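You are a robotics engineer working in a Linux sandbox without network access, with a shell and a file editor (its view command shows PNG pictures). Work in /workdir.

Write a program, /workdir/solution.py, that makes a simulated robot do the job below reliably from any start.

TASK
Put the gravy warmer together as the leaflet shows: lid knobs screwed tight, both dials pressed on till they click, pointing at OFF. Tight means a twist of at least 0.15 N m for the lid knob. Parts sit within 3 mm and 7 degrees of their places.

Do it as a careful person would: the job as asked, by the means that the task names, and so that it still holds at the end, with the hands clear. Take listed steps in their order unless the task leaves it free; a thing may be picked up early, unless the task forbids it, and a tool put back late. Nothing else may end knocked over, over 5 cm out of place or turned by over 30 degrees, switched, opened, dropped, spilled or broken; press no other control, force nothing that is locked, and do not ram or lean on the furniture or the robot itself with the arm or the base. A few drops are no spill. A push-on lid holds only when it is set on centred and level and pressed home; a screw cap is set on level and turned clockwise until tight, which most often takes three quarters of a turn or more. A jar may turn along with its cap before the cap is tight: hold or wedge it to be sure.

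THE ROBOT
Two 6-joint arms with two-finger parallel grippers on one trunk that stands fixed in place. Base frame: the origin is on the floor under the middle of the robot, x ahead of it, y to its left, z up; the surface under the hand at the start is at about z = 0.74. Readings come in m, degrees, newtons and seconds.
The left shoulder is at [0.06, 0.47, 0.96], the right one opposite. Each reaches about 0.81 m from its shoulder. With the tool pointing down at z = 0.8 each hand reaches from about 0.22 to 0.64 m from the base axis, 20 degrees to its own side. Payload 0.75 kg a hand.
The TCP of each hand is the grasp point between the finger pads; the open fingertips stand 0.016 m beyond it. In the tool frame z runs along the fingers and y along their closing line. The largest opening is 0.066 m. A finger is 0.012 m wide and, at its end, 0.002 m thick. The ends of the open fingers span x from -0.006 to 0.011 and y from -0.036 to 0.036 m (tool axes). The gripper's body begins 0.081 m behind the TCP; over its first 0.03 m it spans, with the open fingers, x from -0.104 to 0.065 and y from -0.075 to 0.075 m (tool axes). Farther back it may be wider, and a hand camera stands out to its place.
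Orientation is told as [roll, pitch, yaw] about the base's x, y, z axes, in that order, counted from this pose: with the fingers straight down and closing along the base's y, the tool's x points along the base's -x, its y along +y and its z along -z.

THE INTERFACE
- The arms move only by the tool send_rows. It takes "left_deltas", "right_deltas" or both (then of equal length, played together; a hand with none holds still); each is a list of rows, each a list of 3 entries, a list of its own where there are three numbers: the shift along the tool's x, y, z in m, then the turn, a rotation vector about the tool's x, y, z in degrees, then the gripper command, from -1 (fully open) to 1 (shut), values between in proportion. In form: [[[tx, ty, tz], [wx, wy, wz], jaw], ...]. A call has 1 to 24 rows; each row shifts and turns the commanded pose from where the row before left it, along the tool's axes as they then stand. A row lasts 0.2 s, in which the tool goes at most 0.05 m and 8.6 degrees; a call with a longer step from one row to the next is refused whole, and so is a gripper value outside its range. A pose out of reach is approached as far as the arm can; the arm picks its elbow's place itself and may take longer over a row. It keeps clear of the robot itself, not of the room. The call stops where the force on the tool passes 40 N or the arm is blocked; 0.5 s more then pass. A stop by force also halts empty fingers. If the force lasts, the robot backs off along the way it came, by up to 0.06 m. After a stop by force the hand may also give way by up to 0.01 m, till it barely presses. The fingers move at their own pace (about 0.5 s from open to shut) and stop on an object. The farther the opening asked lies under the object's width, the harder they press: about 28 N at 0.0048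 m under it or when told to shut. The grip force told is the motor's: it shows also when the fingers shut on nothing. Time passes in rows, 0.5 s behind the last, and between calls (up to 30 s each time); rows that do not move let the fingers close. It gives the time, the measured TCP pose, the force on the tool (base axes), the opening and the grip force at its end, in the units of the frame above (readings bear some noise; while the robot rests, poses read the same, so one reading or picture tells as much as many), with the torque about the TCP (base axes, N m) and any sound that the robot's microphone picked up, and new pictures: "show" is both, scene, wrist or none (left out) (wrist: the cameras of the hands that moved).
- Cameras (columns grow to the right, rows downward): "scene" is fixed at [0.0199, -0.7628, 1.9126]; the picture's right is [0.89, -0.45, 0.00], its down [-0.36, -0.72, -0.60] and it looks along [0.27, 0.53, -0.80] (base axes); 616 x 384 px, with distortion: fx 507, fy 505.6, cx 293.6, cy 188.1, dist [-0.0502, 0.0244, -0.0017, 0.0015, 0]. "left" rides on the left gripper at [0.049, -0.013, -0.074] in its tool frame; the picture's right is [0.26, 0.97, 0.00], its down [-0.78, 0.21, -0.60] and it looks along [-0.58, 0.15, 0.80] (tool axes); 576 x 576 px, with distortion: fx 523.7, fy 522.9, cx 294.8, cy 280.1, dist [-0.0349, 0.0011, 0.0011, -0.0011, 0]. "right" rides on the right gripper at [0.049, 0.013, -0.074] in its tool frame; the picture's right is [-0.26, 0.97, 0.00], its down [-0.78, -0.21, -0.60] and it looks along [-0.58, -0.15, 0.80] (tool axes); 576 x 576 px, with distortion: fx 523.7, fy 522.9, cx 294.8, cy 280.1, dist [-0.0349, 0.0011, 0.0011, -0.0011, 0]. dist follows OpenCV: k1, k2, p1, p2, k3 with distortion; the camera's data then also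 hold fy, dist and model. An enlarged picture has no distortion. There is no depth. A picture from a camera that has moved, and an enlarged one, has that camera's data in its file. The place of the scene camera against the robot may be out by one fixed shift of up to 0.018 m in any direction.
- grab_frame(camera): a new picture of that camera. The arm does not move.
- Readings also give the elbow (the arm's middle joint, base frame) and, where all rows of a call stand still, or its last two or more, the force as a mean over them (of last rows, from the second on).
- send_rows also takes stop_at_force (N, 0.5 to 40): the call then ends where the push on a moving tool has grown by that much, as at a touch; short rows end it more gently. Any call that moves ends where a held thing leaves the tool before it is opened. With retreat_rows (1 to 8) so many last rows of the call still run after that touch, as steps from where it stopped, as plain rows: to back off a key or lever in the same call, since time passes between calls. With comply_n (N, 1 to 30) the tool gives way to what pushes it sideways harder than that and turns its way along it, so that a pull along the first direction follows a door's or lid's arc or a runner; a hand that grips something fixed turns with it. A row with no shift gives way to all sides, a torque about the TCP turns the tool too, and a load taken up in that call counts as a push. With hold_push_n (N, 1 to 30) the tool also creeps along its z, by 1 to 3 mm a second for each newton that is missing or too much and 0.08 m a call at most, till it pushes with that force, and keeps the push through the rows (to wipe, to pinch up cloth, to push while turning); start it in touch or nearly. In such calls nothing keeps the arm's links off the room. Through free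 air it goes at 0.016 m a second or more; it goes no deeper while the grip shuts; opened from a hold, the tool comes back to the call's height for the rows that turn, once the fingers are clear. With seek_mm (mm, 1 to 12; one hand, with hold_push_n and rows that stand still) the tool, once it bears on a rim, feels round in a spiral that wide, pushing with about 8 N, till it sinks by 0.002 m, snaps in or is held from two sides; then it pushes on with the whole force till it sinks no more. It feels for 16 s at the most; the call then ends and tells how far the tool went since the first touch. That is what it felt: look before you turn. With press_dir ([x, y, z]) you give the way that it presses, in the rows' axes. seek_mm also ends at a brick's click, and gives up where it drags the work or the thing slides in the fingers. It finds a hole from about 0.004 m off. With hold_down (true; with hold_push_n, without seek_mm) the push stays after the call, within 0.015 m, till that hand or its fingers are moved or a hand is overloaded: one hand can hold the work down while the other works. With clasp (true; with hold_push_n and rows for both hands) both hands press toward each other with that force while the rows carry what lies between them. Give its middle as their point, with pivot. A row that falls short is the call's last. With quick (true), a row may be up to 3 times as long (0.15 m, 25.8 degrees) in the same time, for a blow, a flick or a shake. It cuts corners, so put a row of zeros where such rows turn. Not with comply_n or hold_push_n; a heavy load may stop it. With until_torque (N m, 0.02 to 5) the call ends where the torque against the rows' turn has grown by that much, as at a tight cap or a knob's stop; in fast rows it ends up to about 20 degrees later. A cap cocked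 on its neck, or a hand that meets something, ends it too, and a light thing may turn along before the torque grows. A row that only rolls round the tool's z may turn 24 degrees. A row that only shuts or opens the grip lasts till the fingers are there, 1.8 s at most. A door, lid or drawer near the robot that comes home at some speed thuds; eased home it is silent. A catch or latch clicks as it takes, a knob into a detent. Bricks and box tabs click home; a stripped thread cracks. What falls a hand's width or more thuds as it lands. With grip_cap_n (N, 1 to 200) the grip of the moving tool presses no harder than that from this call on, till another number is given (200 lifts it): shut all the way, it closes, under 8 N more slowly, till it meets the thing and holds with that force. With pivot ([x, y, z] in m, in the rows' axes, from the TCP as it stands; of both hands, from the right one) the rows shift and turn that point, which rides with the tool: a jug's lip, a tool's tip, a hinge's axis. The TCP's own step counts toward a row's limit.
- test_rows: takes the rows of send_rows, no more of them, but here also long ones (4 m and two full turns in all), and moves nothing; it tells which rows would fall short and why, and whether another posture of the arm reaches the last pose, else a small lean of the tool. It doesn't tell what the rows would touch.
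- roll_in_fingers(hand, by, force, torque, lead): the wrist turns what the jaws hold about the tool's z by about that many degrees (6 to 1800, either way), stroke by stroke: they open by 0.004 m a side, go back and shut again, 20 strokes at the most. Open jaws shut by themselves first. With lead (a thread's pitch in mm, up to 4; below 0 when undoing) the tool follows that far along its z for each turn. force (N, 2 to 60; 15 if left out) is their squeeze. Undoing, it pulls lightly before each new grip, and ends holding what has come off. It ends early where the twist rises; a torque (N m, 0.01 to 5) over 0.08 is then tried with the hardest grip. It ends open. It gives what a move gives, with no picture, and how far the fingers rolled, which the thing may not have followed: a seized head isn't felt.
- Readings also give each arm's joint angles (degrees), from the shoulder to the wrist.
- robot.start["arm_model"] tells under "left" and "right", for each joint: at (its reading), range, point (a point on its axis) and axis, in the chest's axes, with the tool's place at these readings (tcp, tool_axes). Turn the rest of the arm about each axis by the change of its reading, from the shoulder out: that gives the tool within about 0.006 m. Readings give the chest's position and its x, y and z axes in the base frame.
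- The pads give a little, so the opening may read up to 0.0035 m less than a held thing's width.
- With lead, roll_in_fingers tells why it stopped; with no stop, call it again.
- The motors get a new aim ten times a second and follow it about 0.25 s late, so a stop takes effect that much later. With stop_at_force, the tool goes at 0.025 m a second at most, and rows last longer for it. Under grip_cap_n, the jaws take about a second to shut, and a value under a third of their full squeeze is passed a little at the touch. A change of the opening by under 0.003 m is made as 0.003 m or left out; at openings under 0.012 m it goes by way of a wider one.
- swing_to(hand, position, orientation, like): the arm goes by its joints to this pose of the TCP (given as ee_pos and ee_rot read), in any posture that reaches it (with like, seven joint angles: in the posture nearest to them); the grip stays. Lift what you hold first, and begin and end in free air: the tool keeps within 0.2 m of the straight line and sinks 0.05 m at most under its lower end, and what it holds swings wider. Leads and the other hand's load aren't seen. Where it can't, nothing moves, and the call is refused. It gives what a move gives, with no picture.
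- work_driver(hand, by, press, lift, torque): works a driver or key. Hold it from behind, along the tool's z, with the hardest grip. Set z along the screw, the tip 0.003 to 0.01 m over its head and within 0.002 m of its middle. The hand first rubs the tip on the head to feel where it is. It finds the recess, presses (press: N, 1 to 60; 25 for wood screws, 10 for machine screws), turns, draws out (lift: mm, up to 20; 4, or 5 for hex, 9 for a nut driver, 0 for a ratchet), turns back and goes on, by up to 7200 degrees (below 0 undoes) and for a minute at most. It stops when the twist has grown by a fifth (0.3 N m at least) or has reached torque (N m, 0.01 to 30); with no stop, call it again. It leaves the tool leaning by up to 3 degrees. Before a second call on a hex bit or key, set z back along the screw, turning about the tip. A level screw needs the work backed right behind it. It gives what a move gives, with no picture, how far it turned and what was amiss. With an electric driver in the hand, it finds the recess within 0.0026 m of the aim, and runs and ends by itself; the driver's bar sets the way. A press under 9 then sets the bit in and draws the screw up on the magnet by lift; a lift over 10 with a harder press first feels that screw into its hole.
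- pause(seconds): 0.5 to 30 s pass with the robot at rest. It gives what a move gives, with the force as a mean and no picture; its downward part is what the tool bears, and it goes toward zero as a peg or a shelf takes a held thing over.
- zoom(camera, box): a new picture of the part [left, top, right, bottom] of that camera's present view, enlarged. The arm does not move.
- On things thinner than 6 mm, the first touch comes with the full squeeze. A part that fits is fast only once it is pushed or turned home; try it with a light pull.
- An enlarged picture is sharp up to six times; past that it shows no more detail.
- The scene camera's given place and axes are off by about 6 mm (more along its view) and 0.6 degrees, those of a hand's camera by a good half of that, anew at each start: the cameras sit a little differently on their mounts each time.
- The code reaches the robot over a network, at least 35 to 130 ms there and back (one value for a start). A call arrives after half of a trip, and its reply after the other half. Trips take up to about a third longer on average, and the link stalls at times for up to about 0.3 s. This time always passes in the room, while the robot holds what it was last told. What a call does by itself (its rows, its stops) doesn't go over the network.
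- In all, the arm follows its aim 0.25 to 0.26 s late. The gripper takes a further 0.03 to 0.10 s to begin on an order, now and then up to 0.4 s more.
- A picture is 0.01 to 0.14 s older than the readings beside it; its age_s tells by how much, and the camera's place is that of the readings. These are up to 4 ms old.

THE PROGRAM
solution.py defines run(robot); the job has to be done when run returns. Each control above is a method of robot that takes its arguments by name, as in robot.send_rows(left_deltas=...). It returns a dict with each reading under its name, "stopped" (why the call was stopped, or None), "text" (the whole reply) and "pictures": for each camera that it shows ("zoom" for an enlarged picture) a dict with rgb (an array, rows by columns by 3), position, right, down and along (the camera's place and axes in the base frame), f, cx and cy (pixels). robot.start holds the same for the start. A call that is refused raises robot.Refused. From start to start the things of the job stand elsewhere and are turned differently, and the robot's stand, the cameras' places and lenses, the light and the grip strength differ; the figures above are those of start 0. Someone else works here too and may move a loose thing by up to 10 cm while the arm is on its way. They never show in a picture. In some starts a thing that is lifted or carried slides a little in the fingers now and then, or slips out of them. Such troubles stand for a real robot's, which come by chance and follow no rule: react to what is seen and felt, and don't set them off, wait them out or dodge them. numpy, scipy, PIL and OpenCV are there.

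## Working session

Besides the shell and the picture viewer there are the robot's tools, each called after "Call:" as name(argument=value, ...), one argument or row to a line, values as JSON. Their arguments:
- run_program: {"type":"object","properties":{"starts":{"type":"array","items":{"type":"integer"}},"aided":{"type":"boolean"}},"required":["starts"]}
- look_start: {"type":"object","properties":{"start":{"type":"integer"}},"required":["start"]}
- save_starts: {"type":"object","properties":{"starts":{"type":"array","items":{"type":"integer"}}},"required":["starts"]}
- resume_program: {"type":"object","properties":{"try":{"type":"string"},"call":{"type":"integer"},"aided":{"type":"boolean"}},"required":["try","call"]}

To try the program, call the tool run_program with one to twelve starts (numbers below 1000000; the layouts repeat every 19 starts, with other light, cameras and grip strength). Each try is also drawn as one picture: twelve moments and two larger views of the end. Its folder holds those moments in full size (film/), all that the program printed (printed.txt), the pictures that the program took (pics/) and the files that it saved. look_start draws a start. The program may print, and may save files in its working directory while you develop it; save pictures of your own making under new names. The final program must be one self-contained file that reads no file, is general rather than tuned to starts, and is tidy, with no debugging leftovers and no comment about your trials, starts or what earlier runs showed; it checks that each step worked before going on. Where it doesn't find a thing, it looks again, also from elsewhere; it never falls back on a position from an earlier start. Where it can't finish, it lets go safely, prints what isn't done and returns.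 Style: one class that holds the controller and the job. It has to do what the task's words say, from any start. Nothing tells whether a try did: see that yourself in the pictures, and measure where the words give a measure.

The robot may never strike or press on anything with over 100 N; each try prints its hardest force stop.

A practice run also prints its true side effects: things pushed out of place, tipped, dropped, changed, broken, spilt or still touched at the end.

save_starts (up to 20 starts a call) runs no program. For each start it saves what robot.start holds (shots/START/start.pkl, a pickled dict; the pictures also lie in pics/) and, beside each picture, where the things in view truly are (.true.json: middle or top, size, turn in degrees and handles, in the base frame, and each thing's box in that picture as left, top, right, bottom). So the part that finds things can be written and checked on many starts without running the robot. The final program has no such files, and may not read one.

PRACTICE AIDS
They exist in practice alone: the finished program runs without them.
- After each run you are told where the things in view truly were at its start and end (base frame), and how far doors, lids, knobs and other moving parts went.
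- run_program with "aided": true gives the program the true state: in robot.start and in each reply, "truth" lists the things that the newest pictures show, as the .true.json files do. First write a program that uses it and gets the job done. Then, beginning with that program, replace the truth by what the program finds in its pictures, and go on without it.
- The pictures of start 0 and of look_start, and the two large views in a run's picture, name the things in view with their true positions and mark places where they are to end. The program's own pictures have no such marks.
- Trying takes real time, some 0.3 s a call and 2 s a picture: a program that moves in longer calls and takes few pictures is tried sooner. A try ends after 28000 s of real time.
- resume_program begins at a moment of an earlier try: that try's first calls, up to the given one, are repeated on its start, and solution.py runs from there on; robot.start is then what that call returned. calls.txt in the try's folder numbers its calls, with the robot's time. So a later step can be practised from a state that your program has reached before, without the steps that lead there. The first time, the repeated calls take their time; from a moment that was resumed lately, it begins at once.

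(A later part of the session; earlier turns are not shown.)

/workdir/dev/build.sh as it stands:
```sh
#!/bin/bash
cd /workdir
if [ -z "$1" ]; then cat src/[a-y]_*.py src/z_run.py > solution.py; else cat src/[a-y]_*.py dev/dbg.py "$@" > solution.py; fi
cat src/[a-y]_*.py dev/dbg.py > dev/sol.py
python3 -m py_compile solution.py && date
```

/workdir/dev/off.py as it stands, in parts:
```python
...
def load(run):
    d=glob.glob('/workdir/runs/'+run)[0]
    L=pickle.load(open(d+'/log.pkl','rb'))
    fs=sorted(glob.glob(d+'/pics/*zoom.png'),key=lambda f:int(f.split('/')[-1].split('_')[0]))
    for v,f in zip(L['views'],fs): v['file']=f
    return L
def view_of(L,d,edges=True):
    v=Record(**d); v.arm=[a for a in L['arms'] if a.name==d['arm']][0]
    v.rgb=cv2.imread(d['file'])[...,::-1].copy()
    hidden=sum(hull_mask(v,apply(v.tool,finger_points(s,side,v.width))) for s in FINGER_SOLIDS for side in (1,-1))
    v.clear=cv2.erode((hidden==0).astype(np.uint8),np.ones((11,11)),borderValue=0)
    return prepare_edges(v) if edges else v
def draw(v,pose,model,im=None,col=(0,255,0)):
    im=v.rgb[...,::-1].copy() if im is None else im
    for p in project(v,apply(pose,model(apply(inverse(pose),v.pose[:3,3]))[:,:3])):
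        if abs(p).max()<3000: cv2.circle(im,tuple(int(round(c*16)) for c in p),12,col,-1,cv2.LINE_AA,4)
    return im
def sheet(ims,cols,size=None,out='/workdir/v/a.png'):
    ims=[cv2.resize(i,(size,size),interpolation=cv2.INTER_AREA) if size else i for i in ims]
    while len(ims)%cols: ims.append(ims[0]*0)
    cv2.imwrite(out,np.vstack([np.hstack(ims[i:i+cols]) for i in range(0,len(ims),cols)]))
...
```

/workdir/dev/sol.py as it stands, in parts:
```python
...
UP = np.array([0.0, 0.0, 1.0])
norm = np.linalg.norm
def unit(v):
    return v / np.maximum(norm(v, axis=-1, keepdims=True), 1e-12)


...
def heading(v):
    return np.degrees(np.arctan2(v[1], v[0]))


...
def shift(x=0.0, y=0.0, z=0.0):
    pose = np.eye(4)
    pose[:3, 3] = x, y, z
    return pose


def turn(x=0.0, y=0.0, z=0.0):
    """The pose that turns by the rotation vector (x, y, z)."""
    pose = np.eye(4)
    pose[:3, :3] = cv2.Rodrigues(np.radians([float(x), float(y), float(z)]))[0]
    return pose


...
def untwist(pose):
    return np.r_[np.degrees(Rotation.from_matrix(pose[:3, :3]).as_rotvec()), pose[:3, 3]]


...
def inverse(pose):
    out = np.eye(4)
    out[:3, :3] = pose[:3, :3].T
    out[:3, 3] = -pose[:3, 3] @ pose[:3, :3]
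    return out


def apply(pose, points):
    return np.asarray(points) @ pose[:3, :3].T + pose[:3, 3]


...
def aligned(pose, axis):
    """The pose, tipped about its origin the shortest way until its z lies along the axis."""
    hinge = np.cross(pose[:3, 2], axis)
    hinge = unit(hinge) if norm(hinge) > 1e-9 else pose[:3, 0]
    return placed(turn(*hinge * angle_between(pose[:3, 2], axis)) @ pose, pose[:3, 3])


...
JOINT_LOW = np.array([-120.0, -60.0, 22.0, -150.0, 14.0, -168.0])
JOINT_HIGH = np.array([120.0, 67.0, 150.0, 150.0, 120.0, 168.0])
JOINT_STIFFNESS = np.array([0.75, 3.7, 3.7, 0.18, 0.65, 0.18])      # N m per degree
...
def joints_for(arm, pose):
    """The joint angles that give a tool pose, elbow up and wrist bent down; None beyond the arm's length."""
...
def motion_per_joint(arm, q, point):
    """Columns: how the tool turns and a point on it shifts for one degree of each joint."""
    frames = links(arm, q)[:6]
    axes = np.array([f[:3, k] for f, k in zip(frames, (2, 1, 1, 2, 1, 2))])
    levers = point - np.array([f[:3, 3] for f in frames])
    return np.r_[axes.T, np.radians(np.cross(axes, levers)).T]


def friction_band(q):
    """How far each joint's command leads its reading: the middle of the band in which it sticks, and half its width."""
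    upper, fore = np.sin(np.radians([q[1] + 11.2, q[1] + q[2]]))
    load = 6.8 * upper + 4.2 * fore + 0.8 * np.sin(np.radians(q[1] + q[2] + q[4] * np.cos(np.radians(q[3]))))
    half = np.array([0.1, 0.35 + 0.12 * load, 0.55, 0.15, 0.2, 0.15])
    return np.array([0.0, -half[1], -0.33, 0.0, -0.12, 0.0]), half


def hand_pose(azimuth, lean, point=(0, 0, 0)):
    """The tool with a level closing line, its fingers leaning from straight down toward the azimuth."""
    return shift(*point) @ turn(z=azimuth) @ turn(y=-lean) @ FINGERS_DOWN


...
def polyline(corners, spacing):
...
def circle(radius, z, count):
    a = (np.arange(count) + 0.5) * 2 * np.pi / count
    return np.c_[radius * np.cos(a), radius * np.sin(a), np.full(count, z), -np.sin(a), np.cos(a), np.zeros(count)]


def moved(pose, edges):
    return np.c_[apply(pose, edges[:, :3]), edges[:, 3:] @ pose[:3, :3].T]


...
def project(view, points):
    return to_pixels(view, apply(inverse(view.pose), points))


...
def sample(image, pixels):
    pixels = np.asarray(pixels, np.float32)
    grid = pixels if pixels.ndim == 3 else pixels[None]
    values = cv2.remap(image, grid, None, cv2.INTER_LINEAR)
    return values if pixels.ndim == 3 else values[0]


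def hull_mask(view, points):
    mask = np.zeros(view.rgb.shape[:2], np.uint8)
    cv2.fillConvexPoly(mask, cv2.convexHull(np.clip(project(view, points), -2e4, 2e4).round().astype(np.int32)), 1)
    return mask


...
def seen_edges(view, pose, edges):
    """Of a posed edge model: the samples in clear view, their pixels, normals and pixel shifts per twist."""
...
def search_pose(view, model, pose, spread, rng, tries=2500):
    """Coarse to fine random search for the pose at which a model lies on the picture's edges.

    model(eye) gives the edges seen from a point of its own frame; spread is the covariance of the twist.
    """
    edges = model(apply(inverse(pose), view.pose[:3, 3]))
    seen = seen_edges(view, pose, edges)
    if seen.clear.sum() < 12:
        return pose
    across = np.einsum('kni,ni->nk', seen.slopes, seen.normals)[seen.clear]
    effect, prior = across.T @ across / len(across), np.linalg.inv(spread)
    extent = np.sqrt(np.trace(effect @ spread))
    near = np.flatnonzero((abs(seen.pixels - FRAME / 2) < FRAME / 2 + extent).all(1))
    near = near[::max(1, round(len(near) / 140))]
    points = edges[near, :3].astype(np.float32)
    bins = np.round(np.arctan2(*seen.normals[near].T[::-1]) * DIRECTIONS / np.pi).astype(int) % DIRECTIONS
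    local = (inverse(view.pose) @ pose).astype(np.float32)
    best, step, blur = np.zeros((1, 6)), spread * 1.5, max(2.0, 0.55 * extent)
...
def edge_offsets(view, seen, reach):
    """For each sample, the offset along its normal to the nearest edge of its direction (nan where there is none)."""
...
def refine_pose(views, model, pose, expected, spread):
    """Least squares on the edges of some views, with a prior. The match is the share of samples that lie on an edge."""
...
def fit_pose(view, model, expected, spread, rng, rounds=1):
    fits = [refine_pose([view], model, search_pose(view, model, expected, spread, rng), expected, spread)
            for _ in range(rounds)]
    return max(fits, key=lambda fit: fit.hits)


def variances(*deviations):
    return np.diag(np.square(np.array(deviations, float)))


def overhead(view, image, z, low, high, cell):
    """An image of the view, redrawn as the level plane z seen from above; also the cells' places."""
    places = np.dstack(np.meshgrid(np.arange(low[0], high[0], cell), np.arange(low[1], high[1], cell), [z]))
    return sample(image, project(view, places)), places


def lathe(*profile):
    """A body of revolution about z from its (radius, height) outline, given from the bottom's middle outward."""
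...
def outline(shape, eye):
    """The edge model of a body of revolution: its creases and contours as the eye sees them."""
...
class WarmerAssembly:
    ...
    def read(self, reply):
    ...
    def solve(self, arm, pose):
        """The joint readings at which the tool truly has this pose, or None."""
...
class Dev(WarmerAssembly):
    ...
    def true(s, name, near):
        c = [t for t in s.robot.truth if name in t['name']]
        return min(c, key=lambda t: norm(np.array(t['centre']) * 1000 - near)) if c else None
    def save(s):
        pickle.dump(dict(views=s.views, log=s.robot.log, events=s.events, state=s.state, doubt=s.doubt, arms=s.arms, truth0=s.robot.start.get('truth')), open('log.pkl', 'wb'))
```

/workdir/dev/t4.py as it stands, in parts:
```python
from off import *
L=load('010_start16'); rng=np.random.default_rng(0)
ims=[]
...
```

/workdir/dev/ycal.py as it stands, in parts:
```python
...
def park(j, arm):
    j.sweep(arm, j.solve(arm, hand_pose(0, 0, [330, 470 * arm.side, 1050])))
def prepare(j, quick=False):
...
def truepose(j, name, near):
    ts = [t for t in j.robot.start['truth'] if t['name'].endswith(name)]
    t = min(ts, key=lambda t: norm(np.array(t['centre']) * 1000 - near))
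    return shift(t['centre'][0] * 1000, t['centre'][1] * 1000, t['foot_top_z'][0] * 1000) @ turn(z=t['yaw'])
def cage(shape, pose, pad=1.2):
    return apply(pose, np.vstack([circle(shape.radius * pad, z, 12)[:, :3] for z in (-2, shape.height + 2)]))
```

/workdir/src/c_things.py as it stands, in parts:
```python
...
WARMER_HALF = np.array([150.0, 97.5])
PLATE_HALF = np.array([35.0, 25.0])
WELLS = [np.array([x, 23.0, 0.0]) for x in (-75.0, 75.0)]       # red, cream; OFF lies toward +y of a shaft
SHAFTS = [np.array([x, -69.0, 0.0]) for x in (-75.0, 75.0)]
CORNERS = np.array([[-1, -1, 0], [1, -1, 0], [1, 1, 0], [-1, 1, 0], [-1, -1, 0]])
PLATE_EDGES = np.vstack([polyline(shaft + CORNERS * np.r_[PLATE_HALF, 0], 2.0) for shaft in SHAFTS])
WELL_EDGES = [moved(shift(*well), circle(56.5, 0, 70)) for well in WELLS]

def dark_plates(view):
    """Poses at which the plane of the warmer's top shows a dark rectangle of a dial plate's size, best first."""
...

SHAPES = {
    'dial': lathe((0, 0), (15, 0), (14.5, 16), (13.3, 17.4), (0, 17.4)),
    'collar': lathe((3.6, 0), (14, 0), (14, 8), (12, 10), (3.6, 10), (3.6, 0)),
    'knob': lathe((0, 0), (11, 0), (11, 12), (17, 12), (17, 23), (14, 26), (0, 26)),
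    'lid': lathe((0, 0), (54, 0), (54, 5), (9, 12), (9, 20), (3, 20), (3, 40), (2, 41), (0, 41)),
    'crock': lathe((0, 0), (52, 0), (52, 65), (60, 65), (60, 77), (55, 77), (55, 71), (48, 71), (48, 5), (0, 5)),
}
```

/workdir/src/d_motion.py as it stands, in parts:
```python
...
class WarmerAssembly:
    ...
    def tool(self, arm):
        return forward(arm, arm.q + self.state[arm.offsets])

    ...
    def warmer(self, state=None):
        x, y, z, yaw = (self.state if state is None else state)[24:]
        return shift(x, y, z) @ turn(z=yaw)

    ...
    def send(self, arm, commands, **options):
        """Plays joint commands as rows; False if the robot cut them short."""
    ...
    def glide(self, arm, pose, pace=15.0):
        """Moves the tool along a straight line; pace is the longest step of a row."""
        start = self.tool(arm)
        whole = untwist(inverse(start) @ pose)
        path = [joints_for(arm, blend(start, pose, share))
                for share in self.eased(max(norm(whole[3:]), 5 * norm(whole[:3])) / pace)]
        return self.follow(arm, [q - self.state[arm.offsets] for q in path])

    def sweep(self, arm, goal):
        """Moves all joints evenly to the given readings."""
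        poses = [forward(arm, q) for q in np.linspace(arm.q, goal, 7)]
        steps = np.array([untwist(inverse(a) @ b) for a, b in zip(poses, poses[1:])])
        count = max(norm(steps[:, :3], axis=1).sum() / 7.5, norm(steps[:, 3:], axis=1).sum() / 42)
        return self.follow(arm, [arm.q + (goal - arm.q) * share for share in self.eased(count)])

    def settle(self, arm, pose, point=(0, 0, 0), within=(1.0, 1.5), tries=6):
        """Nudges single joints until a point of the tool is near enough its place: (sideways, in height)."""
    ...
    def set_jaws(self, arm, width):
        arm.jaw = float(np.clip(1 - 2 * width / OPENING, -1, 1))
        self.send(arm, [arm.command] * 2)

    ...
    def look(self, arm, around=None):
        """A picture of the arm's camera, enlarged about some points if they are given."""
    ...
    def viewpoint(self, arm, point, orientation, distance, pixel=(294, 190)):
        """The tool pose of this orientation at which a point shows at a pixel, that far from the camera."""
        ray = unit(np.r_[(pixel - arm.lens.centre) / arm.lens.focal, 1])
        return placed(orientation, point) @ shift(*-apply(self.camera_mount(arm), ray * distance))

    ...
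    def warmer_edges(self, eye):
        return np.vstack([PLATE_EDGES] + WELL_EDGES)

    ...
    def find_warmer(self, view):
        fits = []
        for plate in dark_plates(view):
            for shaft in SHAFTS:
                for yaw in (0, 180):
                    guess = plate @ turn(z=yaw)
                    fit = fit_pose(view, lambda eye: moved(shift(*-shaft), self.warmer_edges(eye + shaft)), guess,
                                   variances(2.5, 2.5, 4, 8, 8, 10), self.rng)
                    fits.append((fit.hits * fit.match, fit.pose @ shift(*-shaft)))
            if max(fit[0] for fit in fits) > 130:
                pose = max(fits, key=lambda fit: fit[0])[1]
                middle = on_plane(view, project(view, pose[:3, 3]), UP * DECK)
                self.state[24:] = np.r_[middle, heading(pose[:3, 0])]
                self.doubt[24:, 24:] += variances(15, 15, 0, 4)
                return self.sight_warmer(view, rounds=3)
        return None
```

View /workdir/v/a.png

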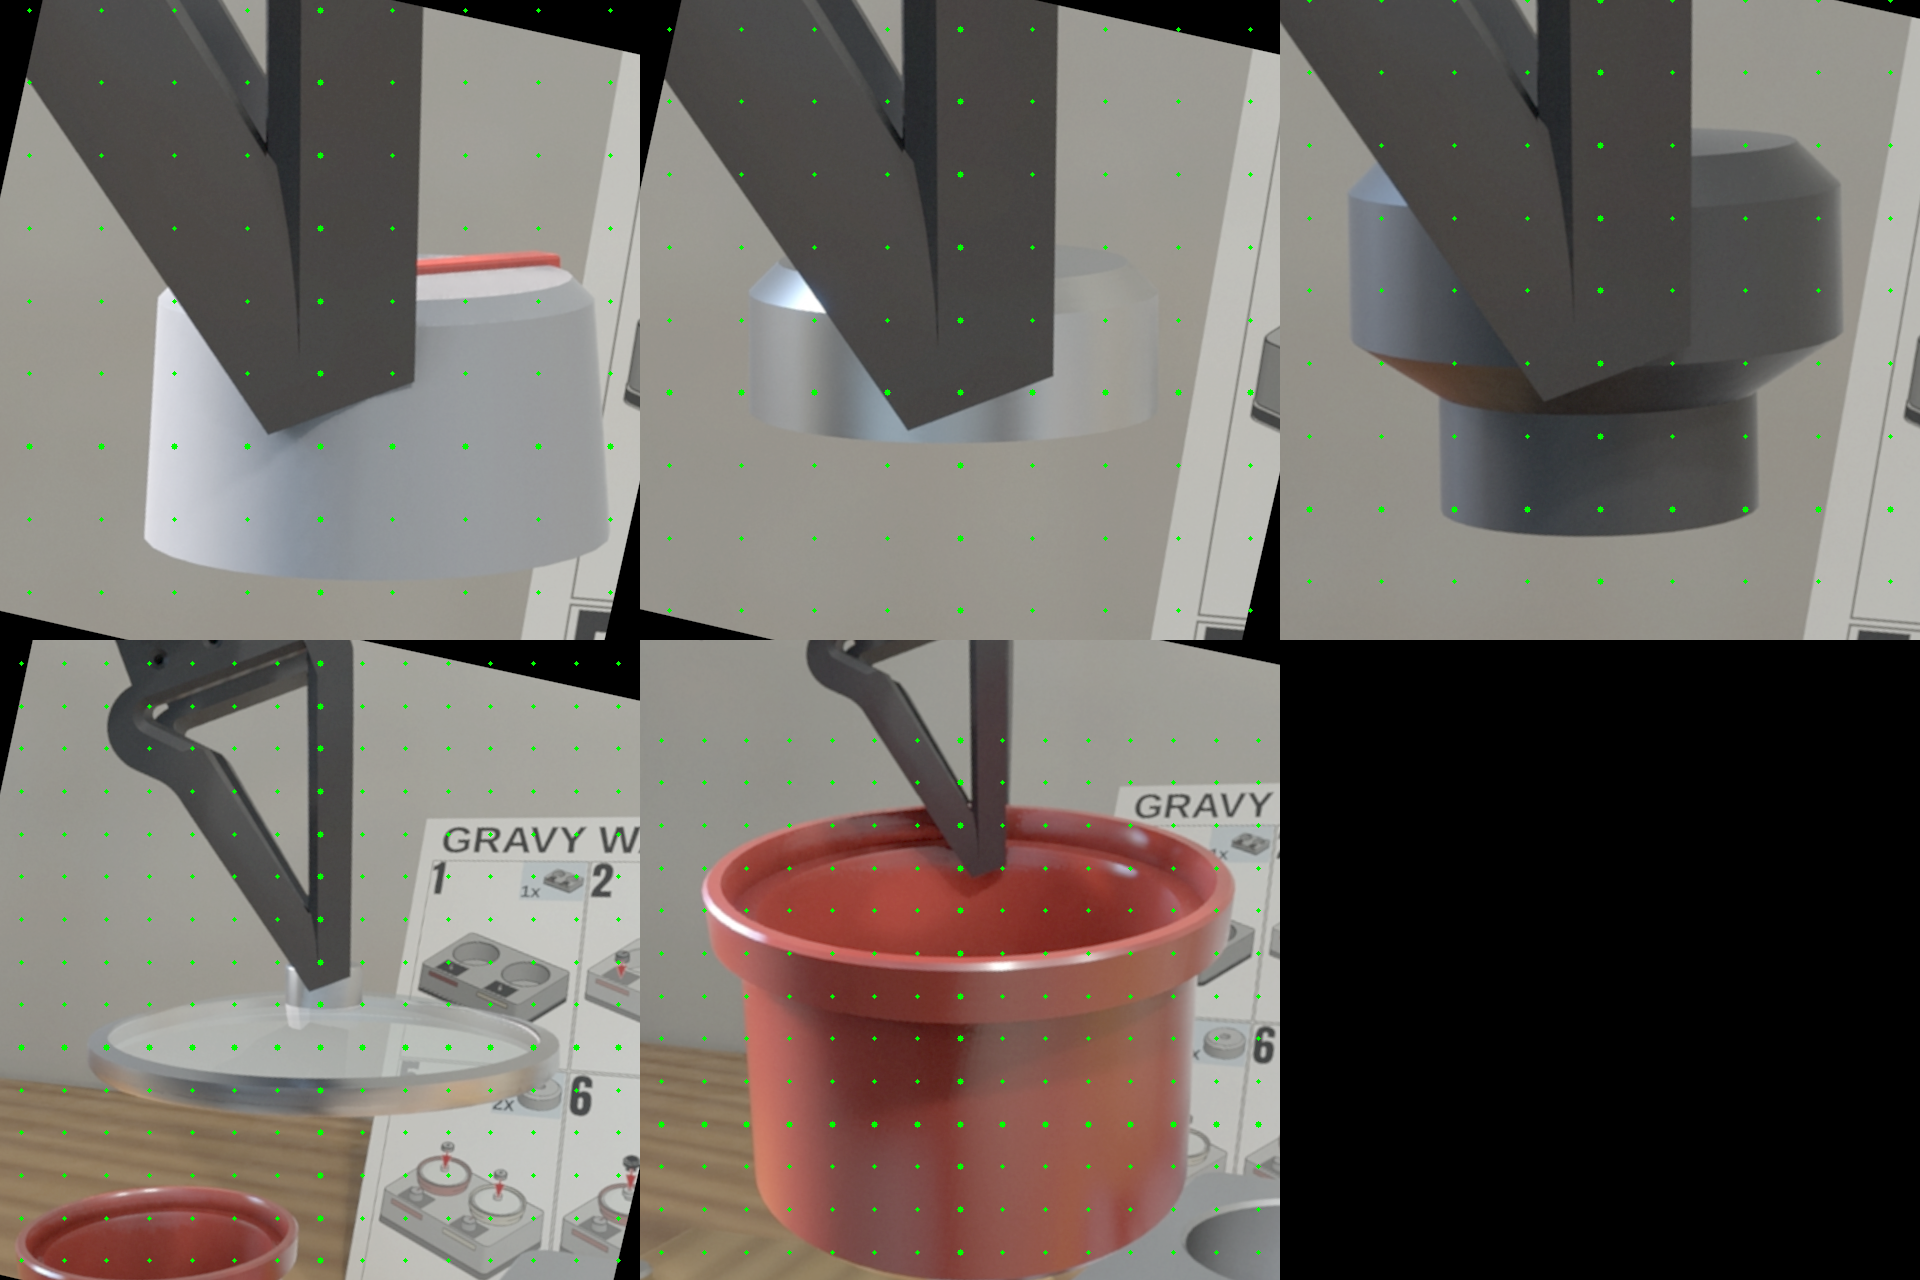

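```bash
cd /workdir/dev; cat > t5.py <<'E'
from off import *
rng=np.random.default_rng(0)
P={'dial':(lambda a,b,c,d,e:((0,0),(e,0),(15,0),(a,b),(c,d),(0,d)),[14,15.5,12.6,17,4]),
'collar':(lambda a,b,c,d,e:((a,1),(e,0),(14,0),(14,b),(c,d),(a,d),(a,1)),[3.5,8,12,10,4.5]),
'knob':(lambda a,b,c,d,e,f,g:((0,0),(g,0),(a,0),(a,b),(17,c),(17,d),(e,f),(0,26)),[11,8,12,22,14,25.3,4]),
'lid':(lambda a,b,c,d,e,f,g,h,i,k:((0,13),(50,1),(50,0),(54,0),(54,a),(b,k),(c,d),(c,e),(f,e),(f,g),(h,i),(0,i)),[5,50,9,14,23,3,40,2,41,6]),
'crock':(lambda a,b,c,d,e,f,g,h,i,k,l:((0,0),(l,0),(a,b),(60,b),(60,k),(59,c),(d,c),(i,e),(f,e),(h,g),(h-3,g-3),(0,g-3)),[52,65,77,56,69,50,7,47,55,76,51])}
Ls=[load('010_start16'),load('010_start11')]
ims=[]
for name in sys.argv[1:]:
    fn,p=P[name]; p=np.array(p,float); p0=p.copy(); V=[]
    sh=lathe(*fn(*p))
    for L in Ls[:1 if name=='lid' else 2]:
        ds=[v for v in L['views'] if v['tag'].split()[0]==name]
        tp=[t for t in L['truth0'] if t['name'].endswith(name) and t['centre'][1]>0][0]
        for d in ds:
            v=view_of(L,d)
            g=d.get('part',ds[2]['part']) if 'held' in d['tag'] else shift(tp['centre'][0]*1000+6,tp['centre'][1]*1000,752)
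            if name=='crock' and 'held' in d['tag']:
                T=ds[1]['tool']@shift(z=0); ax=np.cross(T[:3,1],UP); C=shift(*T[:3,3])
                g=min([C@turn(*ax*s*14)@inverse(C)@g for s in (1,-1)],key=lambda g:g[2,3])
            S=variances(3,3,.01,5,5,5)
            f=fit_pose(v,lambda e:outline(sh,e),g,S,rng,4)
            V.append([v,f.pose,g,S])
    for it in range(8):
        H=np.eye(len(p))*4;b=4*(p0-p)
        for w in V:
            v,pose,g,S=w; f=refine_pose([v],lambda e:outline(sh,e),pose,g,S); w[1]=pose=f.pose; v.match=f.match
            E=outline(sh,apply(inverse(pose),v.pose[:3,3])); seen=seen_edges(v,pose,E); reach=6 if it<4 else 3
            off,st=edge_offsets(v,seen,reach); ok=~np.isnan(off)
            A=np.einsum('kni,ni->nk',seen.slopes,seen.normals)
            rz=np.c_[norm(E[:,:2],axis=1),E[:,2]]; a=sh.profile[:-1]; dd=np.diff(sh.profile,axis=0)
            t=np.clip(((rz[:,None]-a)*dd).sum(2)/(dd*dd).sum(1),0,1); k=norm(a+t[...,None]*dd-rz[:,None],axis=2).argmin(1); t=t[np.arange(len(k)),k][:,None]
            cols=[]
            for i in range(len(p)):
                dp=np.array(fn(*(p+np.eye(len(p))[i])))-sh.profile; m=dp[k]*(1-t)+dp[k+1]*t
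                cols.append((A[:,3:]*np.c_[unit(E[:,:2])*m[:,:1],m[:,1]]).sum(1))
            B=np.array(cols).T[ok];A=A[ok];o=off[ok];wt=np.minimum(1,st[ok]/4)/(1+(2.5*o/reach)**2)**2
            M=np.linalg.inv(A.T@(A*wt[:,None])+np.linalg.inv(S));BA=B.T@(A*wt[:,None])
            H+=B.T@(B*wt[:,None])-BA@M@BA.T; b+=B.T@(wt*o)-BA@M@(A.T@(wt*o)+np.linalg.inv(S)@untwist(inverse(pose)@g))
        p+=np.linalg.solve(H,b); sh=lathe(*fn(*p))
    print(name,np.round(sh.profile,2).tolist(),[round(w[0].match,2) for w in V])
    ims+=[draw(w[0],w[1],lambda e:outline(sh,e))[::-1,::-1] for w in V[:5]]
sheet(ims,5,400)
E
python3 t5.py dial collar knob lid crock
```

```text
dial [[0.0, 0.0], [4.0, 0.0], [15.0, 0.0], [14.08, 15.05], [12.66, 16.47], [0.0, 16.47]] [np.float64(0.88), np.float64(0.72), np.float64(0.54), np.float64(0.6), np.float64(0.77), np.float64(0.88), np.float64(0.76), np.float64(0.57), np.float64(0.58), np.float64(0.8)]
collar [[3.53, 1.0], [4.6, 0.0], [14.0, 0.0], [14.0, 8.04], [11.98, 10.06], [3.53, 10.06], [3.53, 1.0]] [np.float64(0.86), np.float64(0.9), np.float64(0.44), np.float64(0.56), np.float64(0.79), np.float64(0.91), np.float64(0.89), np.float64(0.46), np.float64(0.52), np.float64(0.85)]
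knob [[0.0, 0.0], [4.0, 0.0], [11.0, 0.0], [11.0, 8.04], [17.0, 12.03], [17.0, 22.09], [13.99, 25.11], [0.0, 26.0]] [np.float64(0.86), np.float64(0.74), np.float64(0.52), np.float64(0.67), np.float64(0.82), np.float64(0.91), np.float64(0.87), np.float64(0.49), np.float64(0.68), np.float64(0.85)]
lid [[0.0, 13.0], [50.0, 1.0], [50.0, 0.0], [54.0, 0.0], [54.0, 5.34], [50.02, 6.21], [8.96, 12.81], [8.96, 22.98], [3.03, 22.98], [3.03, 40.0], [2.95, 41.11], [0.0, 41.11]] [np.float64(0.7), np.float64(0.67), np.float64(0.49), np.float64(0.44), np.float64(0.49)]
crock [[0.0, 0.0], [51.09, 0.0], [52.72, 64.52], [60.0, 64.52], [60.0, 75.44], [59.0, 76.47], [56.02, 76.47], [54.63, 67.69], [48.68, 67.69], [46.97, 8.17], [43.97, 5.17], [0.0, 5.17]] [np.float64(0.58), np.float64(0.53), np.float64(0.57), np.float64(0.62), np.float64(0.5), np.float64(0.68), np.float64(0.46), np.float64(0.57), np.float64(0.49), np.float64(0.48)]
```

View /workdir/v/a.png

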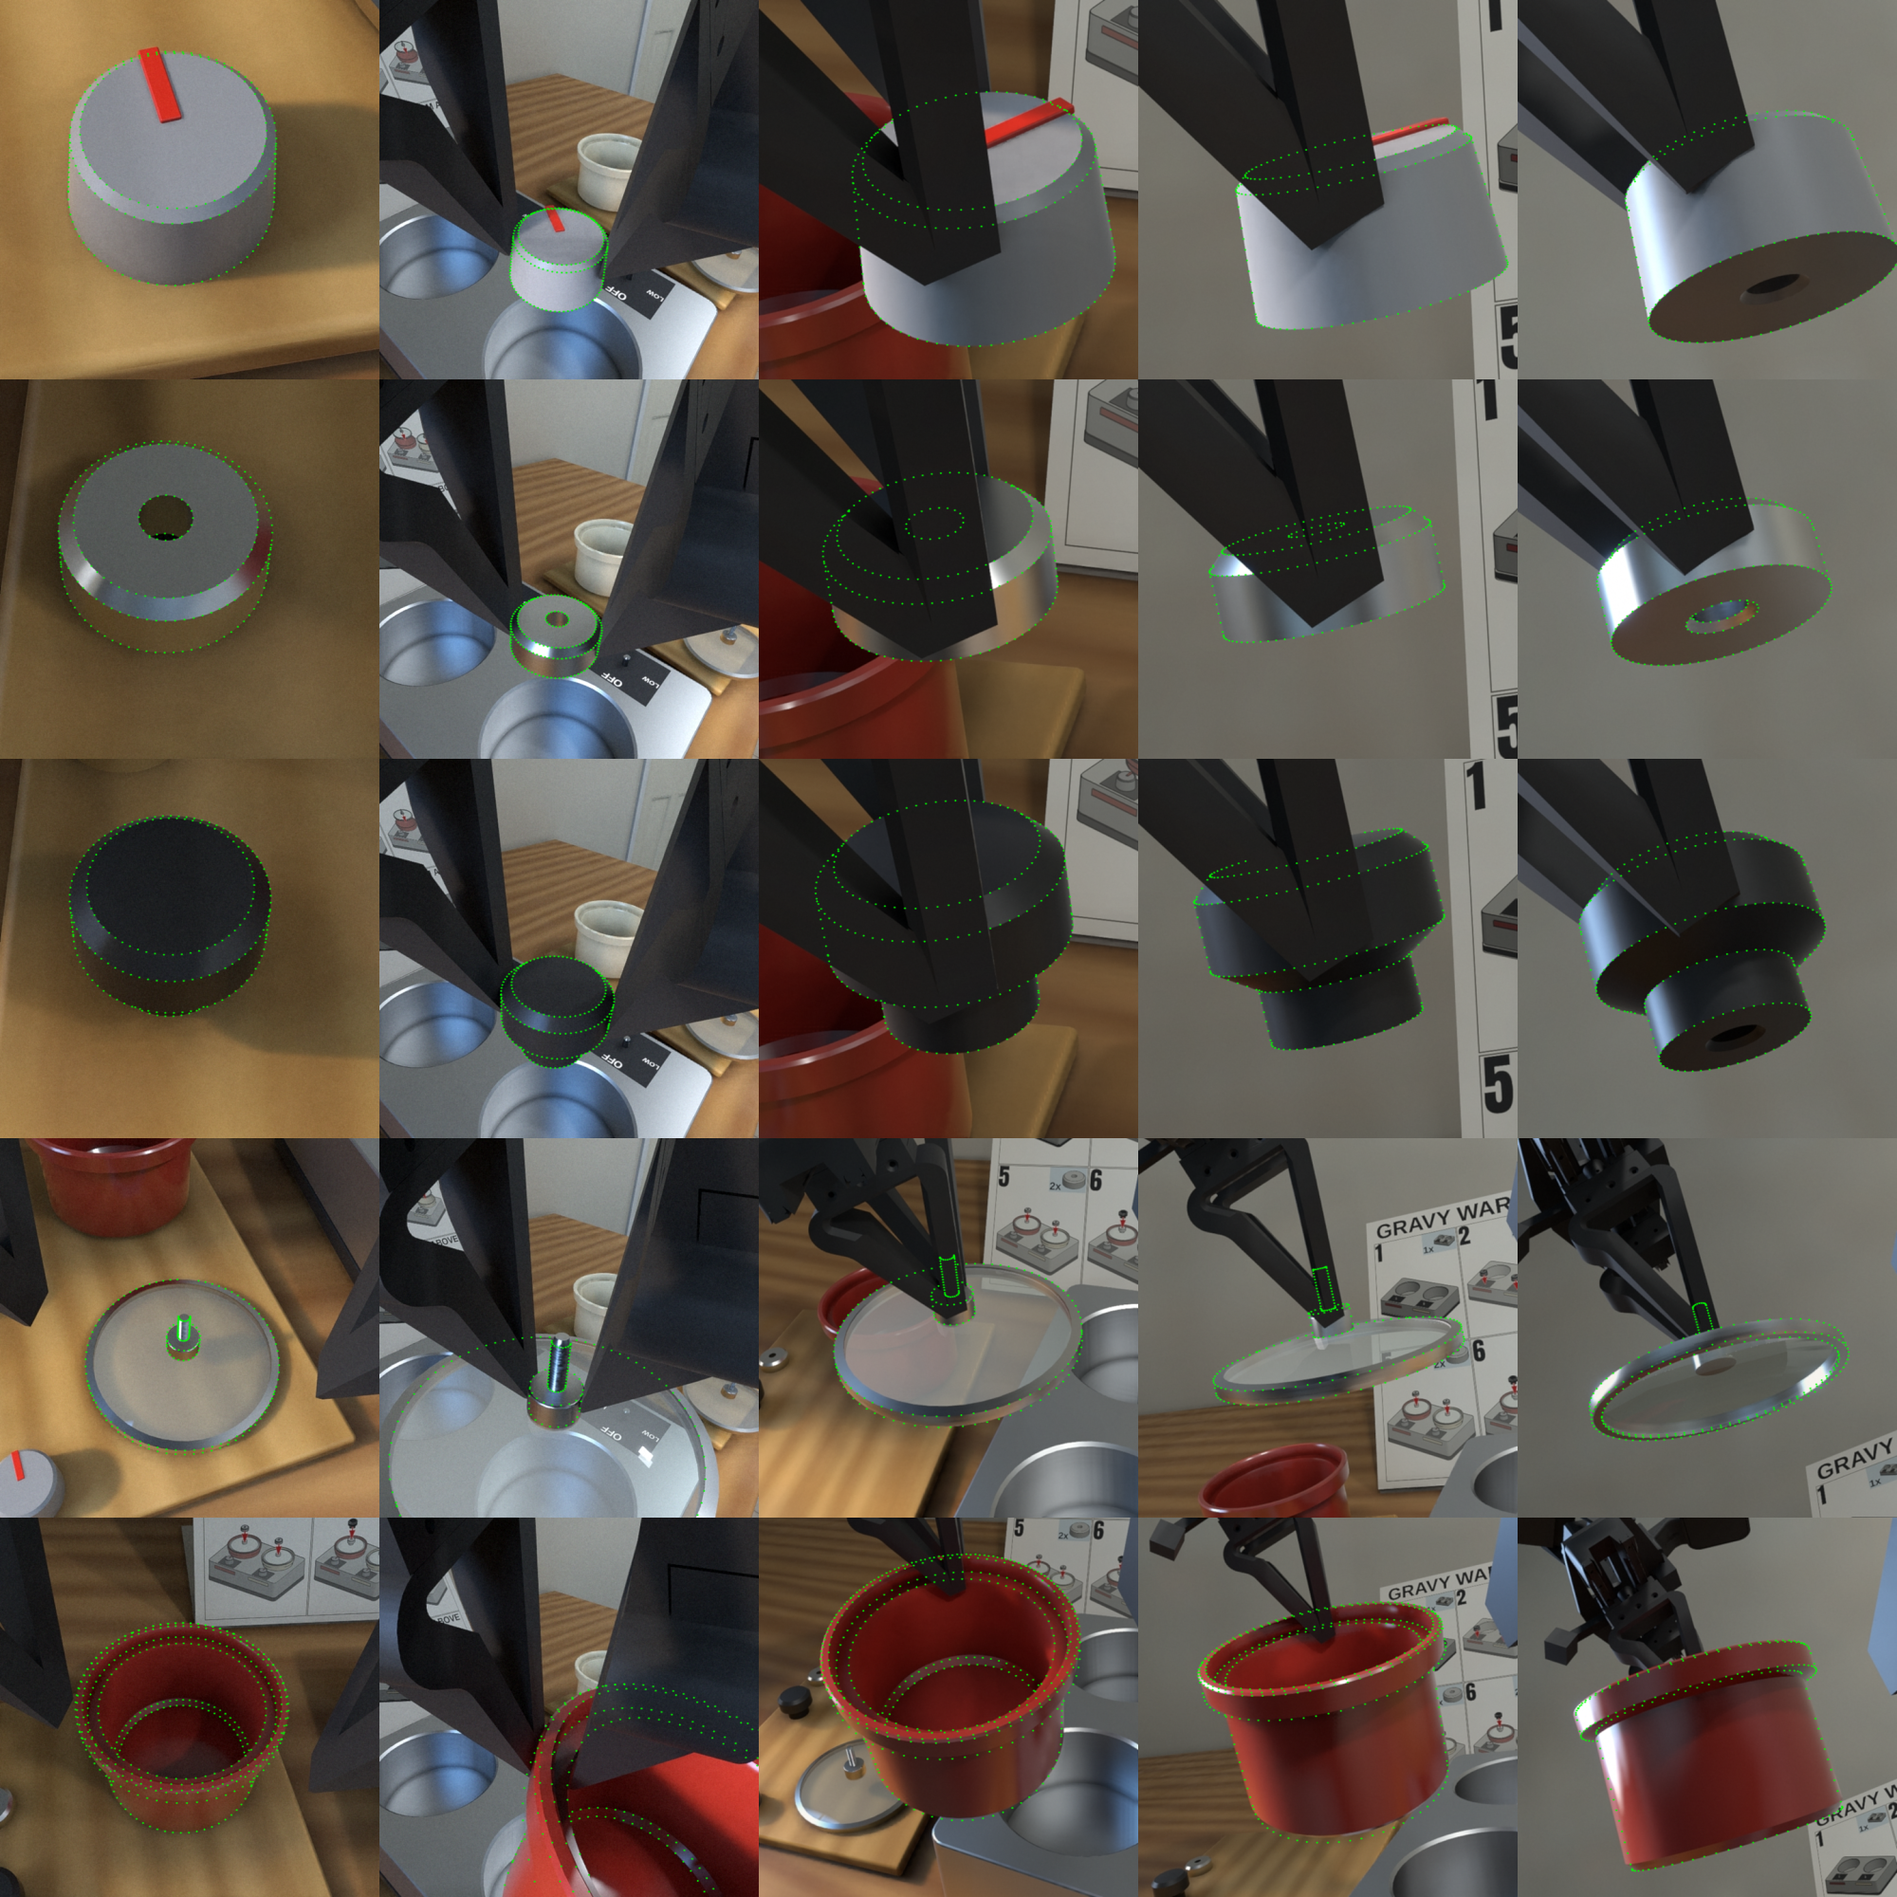

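```bash
cd /workdir; python3 - <<'E'
import re
s=open('src/c_things.py').read()
i=s.index('SHAPES = {')
s=s[:i]+'''SHAPES = {
    'dial': lathe((0, 13), (3.2, 13), (3.2, 1), (4.2, 0), (16, 0), (15, 16), (13.5, 17.5), (0, 17.5)),
    'collar': lathe((3.5, 1), (4.6, 0), (14, 0), (14, 8), (12, 10), (3.5, 10), (3.5, 1)),
    'knob': lathe((0, 9), (3.2, 9), (3.2, 1), (4.2, 0), (11, 0), (11, 8), (17, 12), (17, 22), (14, 25), (0, 26)),
    'lid': lathe((0, 10), (50, 2), (50, 0), (54, 0), (54, 5.5), (50, 6.3), (49, 5), (9, 13), (9, 23), (3, 23), (3, 40),
                 (2, 41), (0, 41)),
    'crock': lathe((0, 0), (52, 0), (53, 65), (61, 65), (61, 76), (60, 77), (57, 77), (55.5, 69), (49.5, 69), (48, 8),
                   (45, 5), (0, 5)),
    'shaft': lathe((0, 0), (3, 0), (3, 12), (2, 13), (0, 13)),
}


'''
open('src/c_things.py','w').write(s)
E
dev/build.sh dev/ycal.py dev/y2.py; cd dev; cat > t6.py <<'E'
from off import *
V=[]
for r in ('008_start1','008_start13','010_start11','010_start16'):
    L=load(r)
    for d in L['views']:
        if 'fixed' in d:
            v=view_of(L,d); v.pose=inverse(d['warmer'])@d['fixed']; V.append(v)
def model(p,eye):
    a,b,pz,wx,wy,wr,sy,sh,ir,iz,ox,oy0,oy1=p
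    E=[polyline([x,-69,pz]+CORNERS*[a,b,0],1e9) for x in (-75,75)]
    E=[]
    for x in (-1,1):
        E.append(moved(shift(75*x,-69,pz),polyline(CORNERS*[35,25,0],2)*[a/35,b/25,1,1,1,1]))
        E.append(moved(shift(wx*x,wy,0),circle(wr,0,70)))
        E.append(moved(shift(wx*x,wy,0),circle(ir,iz,70)))
        E.append(moved(shift(75*x,sy,sh-13),(lambda e:e[e[:,2]>1])(outline(SHAPES['shaft'],eye-[75*x,-69,0]))[::3]))
        E.append(moved(shift(x*ox),polyline([[0,-80,0],[0,80,0]],5)))
    for y in (oy0,oy1): E.append(moved(shift(0,y),polyline([[-130,0,0],[130,0,0]],5)))
    return np.vstack(E),np.concatenate([[i%5 if i<10 else i-5]*len(e) for i,e in enumerate(E)])
p=np.array([35,25,0,75,23,56.5,-69,13,54.5,-2,148,-96,96.]);p0=p.copy()
for it in range(10):
    H=np.eye(len(p))*.5;b=.5*(p0-p);hit=np.zeros((7,2))
    for v in V:
        eye=v.pose[:3,3];E,grp=model(p,eye)
        f=refine_pose([v],lambda e:E,np.eye(4),np.eye(4),variances(1,1,1,3,3,3)); v.pose=inverse(f.pose)@v.pose
        seen=seen_edges(v,np.eye(4),E);reach=4 if it<5 else 2
        off,st=edge_offsets(v,seen,reach);ok=~np.isnan(off)
        for g in range(7): hit[g]+=[(abs(off[grp==g])<1).sum(),seen.clear[grp==g].sum()]
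        A=np.einsum('kni,ni->nk',seen.slopes,seen.normals)
        B=np.array([((model(p+e,eye)[0]-E)[:,:3]*A[:,3:]).sum(1) for e in np.eye(len(p))]).T[ok];A=A[ok];o=off[ok];wt=np.minimum(1,st[ok]/4)/(1+(2.5*o/reach)**2)**2
        M=np.linalg.inv(A.T@(A*wt[:,None]));BA=B.T@(A*wt[:,None])
        H+=B.T@(B*wt[:,None])-BA@M@BA.T; b+=B.T@(wt*o)-BA@M@(A.T@(wt*o))
    p+=np.linalg.solve(H,b)
print(p,hit[:,0]/hit[:,1])
acc=0;w=0
for v in V:
    im,pl=overhead(v,np.dstack([v.rgb*v.clear[...,None],v.clear]).astype('f4'),0,(-160,-110),(160,110),.33); acc=acc+im
im=(acc[...,:3]/np.maximum(acc[...,3:],1e-3))[::-1,:,::-1].clip(0,255).astype('u1');cv2.imwrite('../v/a.png',im)
E
python3 t6.py
```

```text
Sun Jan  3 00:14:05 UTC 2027
[ 34.83  24.84   0.07  75.02  22.86  56.39 -70.95  13.27  54.25  -2.17 149.01 -97.51  95.82] [0.94 0.8  0.78 0.19 0.83 0.67 0.9 ]
```

View /workdir/v/a.png

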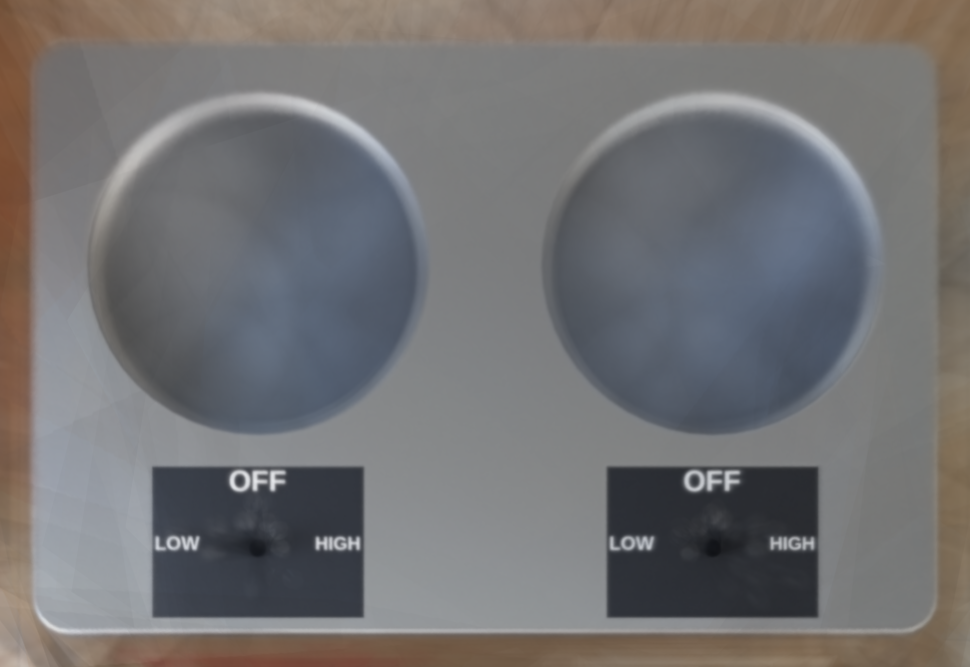

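```bash
cd /workdir; python3 - <<'E'
s=open('src/c_things.py').read()
s=s.replace('''PLATE_HALF = np.array([35.0, 25.0])''','''PLATE_HALF = np.array([34.85, 24.85])''')
s=s.replace('''SHAFTS = [np.array([x, -69.0, 0.0]) for x in (-75.0, 75.0)]''','''SHAFTS = [np.array([x, -71.0, 0.0]) for x in (-75.0, 75.0)]
PLATES = [np.array([x, -69.0, 0.0]) for x in (-75.0, 75.0)]''')
s=s.replace('polyline(shaft + CORNERS * np.r_[PLATE_HALF, 0], 2.0) for shaft in SHAFTS','polyline(plate + CORNERS * np.r_[PLATE_HALF, 0], 2.0) for plate in PLATES')
s=s.replace('circle(56.5, 0, 70)','circle(56.4, 0, 70)').replace('[x, 23.0, 0.0]','[x, 22.9, 0.0]')
s+='''def cage(shape, pose, margin=0.0):
    """Points whose hull holds the body."""
    rings = [circle(r + margin, z + np.sign(z - shape.height / 2) * margin, 16) for r, z in shape.profile]
    return apply(pose, np.vstack(rings)[:, :3])


def redness(rgb):
    red, green, blue = np.moveaxis(rgb.astype(np.float32) + 6, -1, 0)
    return np.log(red / green) - 0.6 * np.maximum(0, np.log(green / blue))


def pointer_turn(view, pose):
    """The angle from a dial's y axis to its red pointer, or None if it does not show."""
    angles = np.arange(-180, 180, 1.0)
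    rays = np.c_[-np.sin(np.radians(angles)), np.cos(np.radians(angles)), np.zeros(360)]
    pixels = project(view, apply(pose, rays[:, None] * np.arange(5, 12.1, 0.5)[:, None] + [0, 0, 18.0]))
    red = np.clip(redness(sample(view.rgb, pixels)) - 0.3, 0, 0.4) * sample(view.clear, pixels)
    profile = ndimage.gaussian_filter1d(red.mean(1), 7, mode='wrap')
    return angles[profile.argmax()] if profile.max() > 0.08 and np.median(profile) < 0.03 else None


'''
open('src/c_things.py','w').write(s)
s=open('src/d_motion.py').read()
s=s.replace('''        for plate in dark_plates(view):
            for shaft in SHAFTS:
                for yaw in (0, 180):
                    guess = plate @ turn(z=yaw)
                    fit = fit_pose(view, lambda eye: moved(shift(*-shaft), self.warmer_edges(eye + shaft)), guess,
                                   variances(2.5, 2.5, 4, 8, 8, 10), self.rng)
                    fits.append((fit.hits * fit.match, fit.pose @ shift(*-shaft)))''','''        for guess in dark_plates(view):
            for plate in PLATES:
                for yaw in (0, 180):
                    fit = fit_pose(view, lambda eye: moved(shift(*-plate), self.warmer_edges(eye + plate)),
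                                   guess @ turn(z=yaw), variances(2.5, 2.5, 4, 8, 8, 10), self.rng)
                    fits.append((fit.hits * fit.match, fit.pose @ shift(*-plate)))''')
open('src/d_motion.py','w').write(s)
s=open('dev/ycal.py').read()
s=s[:s.index('def cage')]
s+='''
def masked(view, *clouds):
    view = Record(**vars(view))
    for c in clouds: view.clear = view.clear * (1 - hull_mask(view, c))
    return view
def fitpart(j, v, name, pose, S):
    f = fit_pose(v, lambda eye: outline(SHAPES[name], eye), pose, S, j.rng, 2)
    if name == 'dial':
        a = pointer_turn(v, f.pose)
        if a is not None: f.pose = f.pose @ turn(z=a)
    j.views[-1].setdefault('fits', []).append((name, inverse(v.pose) @ f.pose, f.match))
    return f
def seepart(j, L, name, pose):
    shape = SHAPES[name]; P = pose[:3, 3]; j.tag = name
    for lean in (0, 10, 20):
        q = j.solve(L, j.viewpoint(L, P + [0, 0, shape.height / 2], hand_pose(heading(P - L.shoulder), lean), 170 + 2 * shape.radius))
        if q is not None: break
    j.sweep(L, q)
    f = fitpart(j, j.look(L, cage(shape, pose, 15)), name, pose, variances(1, 1, .01, 6, 6, 2))
    print(name, '%.2f' % f.match, f.pose[:3, 3], 'yaw %.1f' % heading(f.pose[:3, 0]))
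    return aligned(f.pose, UP)
def held(j, L, name):
    pose = j.tool(L) @ L.held; j.tag = name + ' held'
    f = fitpart(j, j.look(L, cage(SHAPES[name], pose, 6)), name, pose, variances(*[8 if name == 'crock' else 2] * 2, .01, *[8 if name == 'crock' else 2] * 3))
    print('  held %.2f' % f.match, untwist(inverse(pose) @ f.pose), 'sd', np.sqrt(np.diag(f.spread)), L.width)
    L.held = inverse(j.tool(L)) @ f.pose
def grab(j, L, name, pose, G, w):
    j.set_jaws(L, w)
    j.sweep(L, j.solve(L, shift(z=60) @ G)); j.glide(L, G, 8); j.settle(L, G)
    j.set_jaws(L, 0); j.read(j.robot.pause(seconds=.5))
    L.held = inverse(j.tool(L)) @ pose
    j.glide(L, shift(z=10) @ G, 10); held(j, L, name)
def tr(j, L, name, near):
    j.robot.grab_frame(camera=L.name); t = j.true(name, near)
    return t and (t['centre'], t['yaw'], t['tilt'], t['foot_top_z'], {k: v for k, v in t.items() if k not in ('name', 'centre', 'size', 'yaw', 'tilt', 'foot_top_z')})
def loaded(j, L, pose, force, torque=0):
    q = joints_for(L, pose); P = (pose @ L.held)[:3, 3]
    tau = np.r_[0, 0, torque, 0, 0, -force * 57.3e-3] @ motion_per_joint(L, q, P)
    q = q - j.state[L.offsets]; middle, half = friction_band(q)
    return q + middle + L.bias + tau / JOINT_STIFFNESS + half * np.tanh(tau / JOINT_STIFFNESS)
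def status(j, L, goal, tag=''):
    print('   ', tag, untwist(inverse(goal) @ j.tool(L) @ L.held), 'F', L.force, 'T', j.reply[L.name + '_torque'], 'w %.1f' % L.width)
    j.events.append(dict(tag=tag, arm=L.name, q=L.q, cmd=L.command, F=L.force, T=j.reply[L.name + '_torque']))
'''
open('dev/ycal.py','w').write(s)
E
cat > dev/y3.py <<'E'
def run(robot):
    j = Dev(robot); t0 = time.time()
    try:
        prepare(j, True)
        for L, k in zip(j.arms, (0, 1)):
            pose = seepart(j, L, 'dial', truepose(j, 'dial', L.shoulder))
            goal = j.warmer() @ shift(*SHAFTS[k])
            best = []
            for az in range(-180, 180, 5):
                for lean in (0, 10, 20, 30, 40):
                    G = hand_pose(az, lean, pose[:3, 3] + [0, 0, 12]) @ shift(-2.1, 0, -12)
                    qs = [j.solve(L, shift(z=z) @ p) for p in (G, goal @ inverse(pose) @ G) for z in (0, 70)]
                    if all(q is not None for q in qs): best.append((min(np.minimum(q - JOINT_LOW, JOINT_HIGH - q).min() for q in qs), az, lean, G))
            if not best: print('no grasp'); park(j, L); continue
            _, az, lean, G = max(best, key=lambda b: b[0]); print('grasp', az, lean)
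            grab(j, L, 'dial', pose, G, 50)
            j.glide(L, shift(z=130) @ G)
            j.sweep(L, j.solve(L, shift(z=65) @ goal @ inverse(L.held)))
            j.glide(L, shift(z=35) @ goal @ inverse(L.held))
            held(j, L, 'dial'); j.tag = 'shaft'
            for around in (apply(goal, CORNERS * 45), cage(SHAPES['shaft'], goal, 8)):
                v = masked(j.look(L, around), cage(SHAPES['dial'], j.tool(L) @ L.held, 1))
                if len(around) == 5:
                    f = fit_pose(v, lambda eye: moved(shift(*-SHAFTS[k]), j.warmer_edges(eye)), goal, variances(.3, .3, .3, 1.5, 1.5, 1.5), j.rng)
                else: f = fitpart(j, v, 'shaft', goal, variances(.1, .1, .01, .5, .5, .2))
                print('  target %.2f' % f.match, untwist(inverse(goal) @ f.pose)); goal = f.pose if len(around) == 5 else goal
            H = lambda z: shift(z=z) @ goal @ inverse(L.held)
            j.glide(L, H(17), 5); print(j.settle(L, H(16), L.held[:3, 3], (.5, 1.5))); status(j, L, goal, 'hover')
            j.glide(L, H(8), 3); status(j, L, goal, 'z8')
            j.glide(L, H(1), 3); status(j, L, goal, 'z1')
            print(tr(j, L, 'dial', goal[:3, 3]))
            for F in (4, 8, 12, 16, 20, 25, 30):
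                j.send(L, np.linspace(L.command, loaded(j, L, H(1), F), 4)[1:]); status(j, L, goal, 'F%d' % F)
            print(tr(j, L, 'dial', goal[:3, 3])); held(j, L, 'dial')
            j.send(L, np.linspace(L.command, loaded(j, L, H(1), 0), 4)[1:]); status(j, L, goal, 'F0')
            if k == 0:
                P = j.tool(L) @ L.held
                j.glide(L, P @ turn(z=15) @ inverse(L.held)); status(j, L, goal, 'turned')
                print(tr(j, L, 'dial', goal[:3, 3]))
            else:
                j.send(L, np.linspace(L.command, loaded(j, L, H(1), -4), 4)[1:]); status(j, L, goal, 'F-4')
            j.set_jaws(L, 50); j.glide(L, shift(z=60) @ j.tool(L)); j.set_jaws(L, 66)
            print(tr(j, L, 'dial', goal[:3, 3]))
            park(j, L)
        print(round(time.time() - t0))
    finally:
        j.save()
E
dev/build.sh dev/ycal.py dev/y3.py
```

```text
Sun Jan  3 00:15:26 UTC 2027
```

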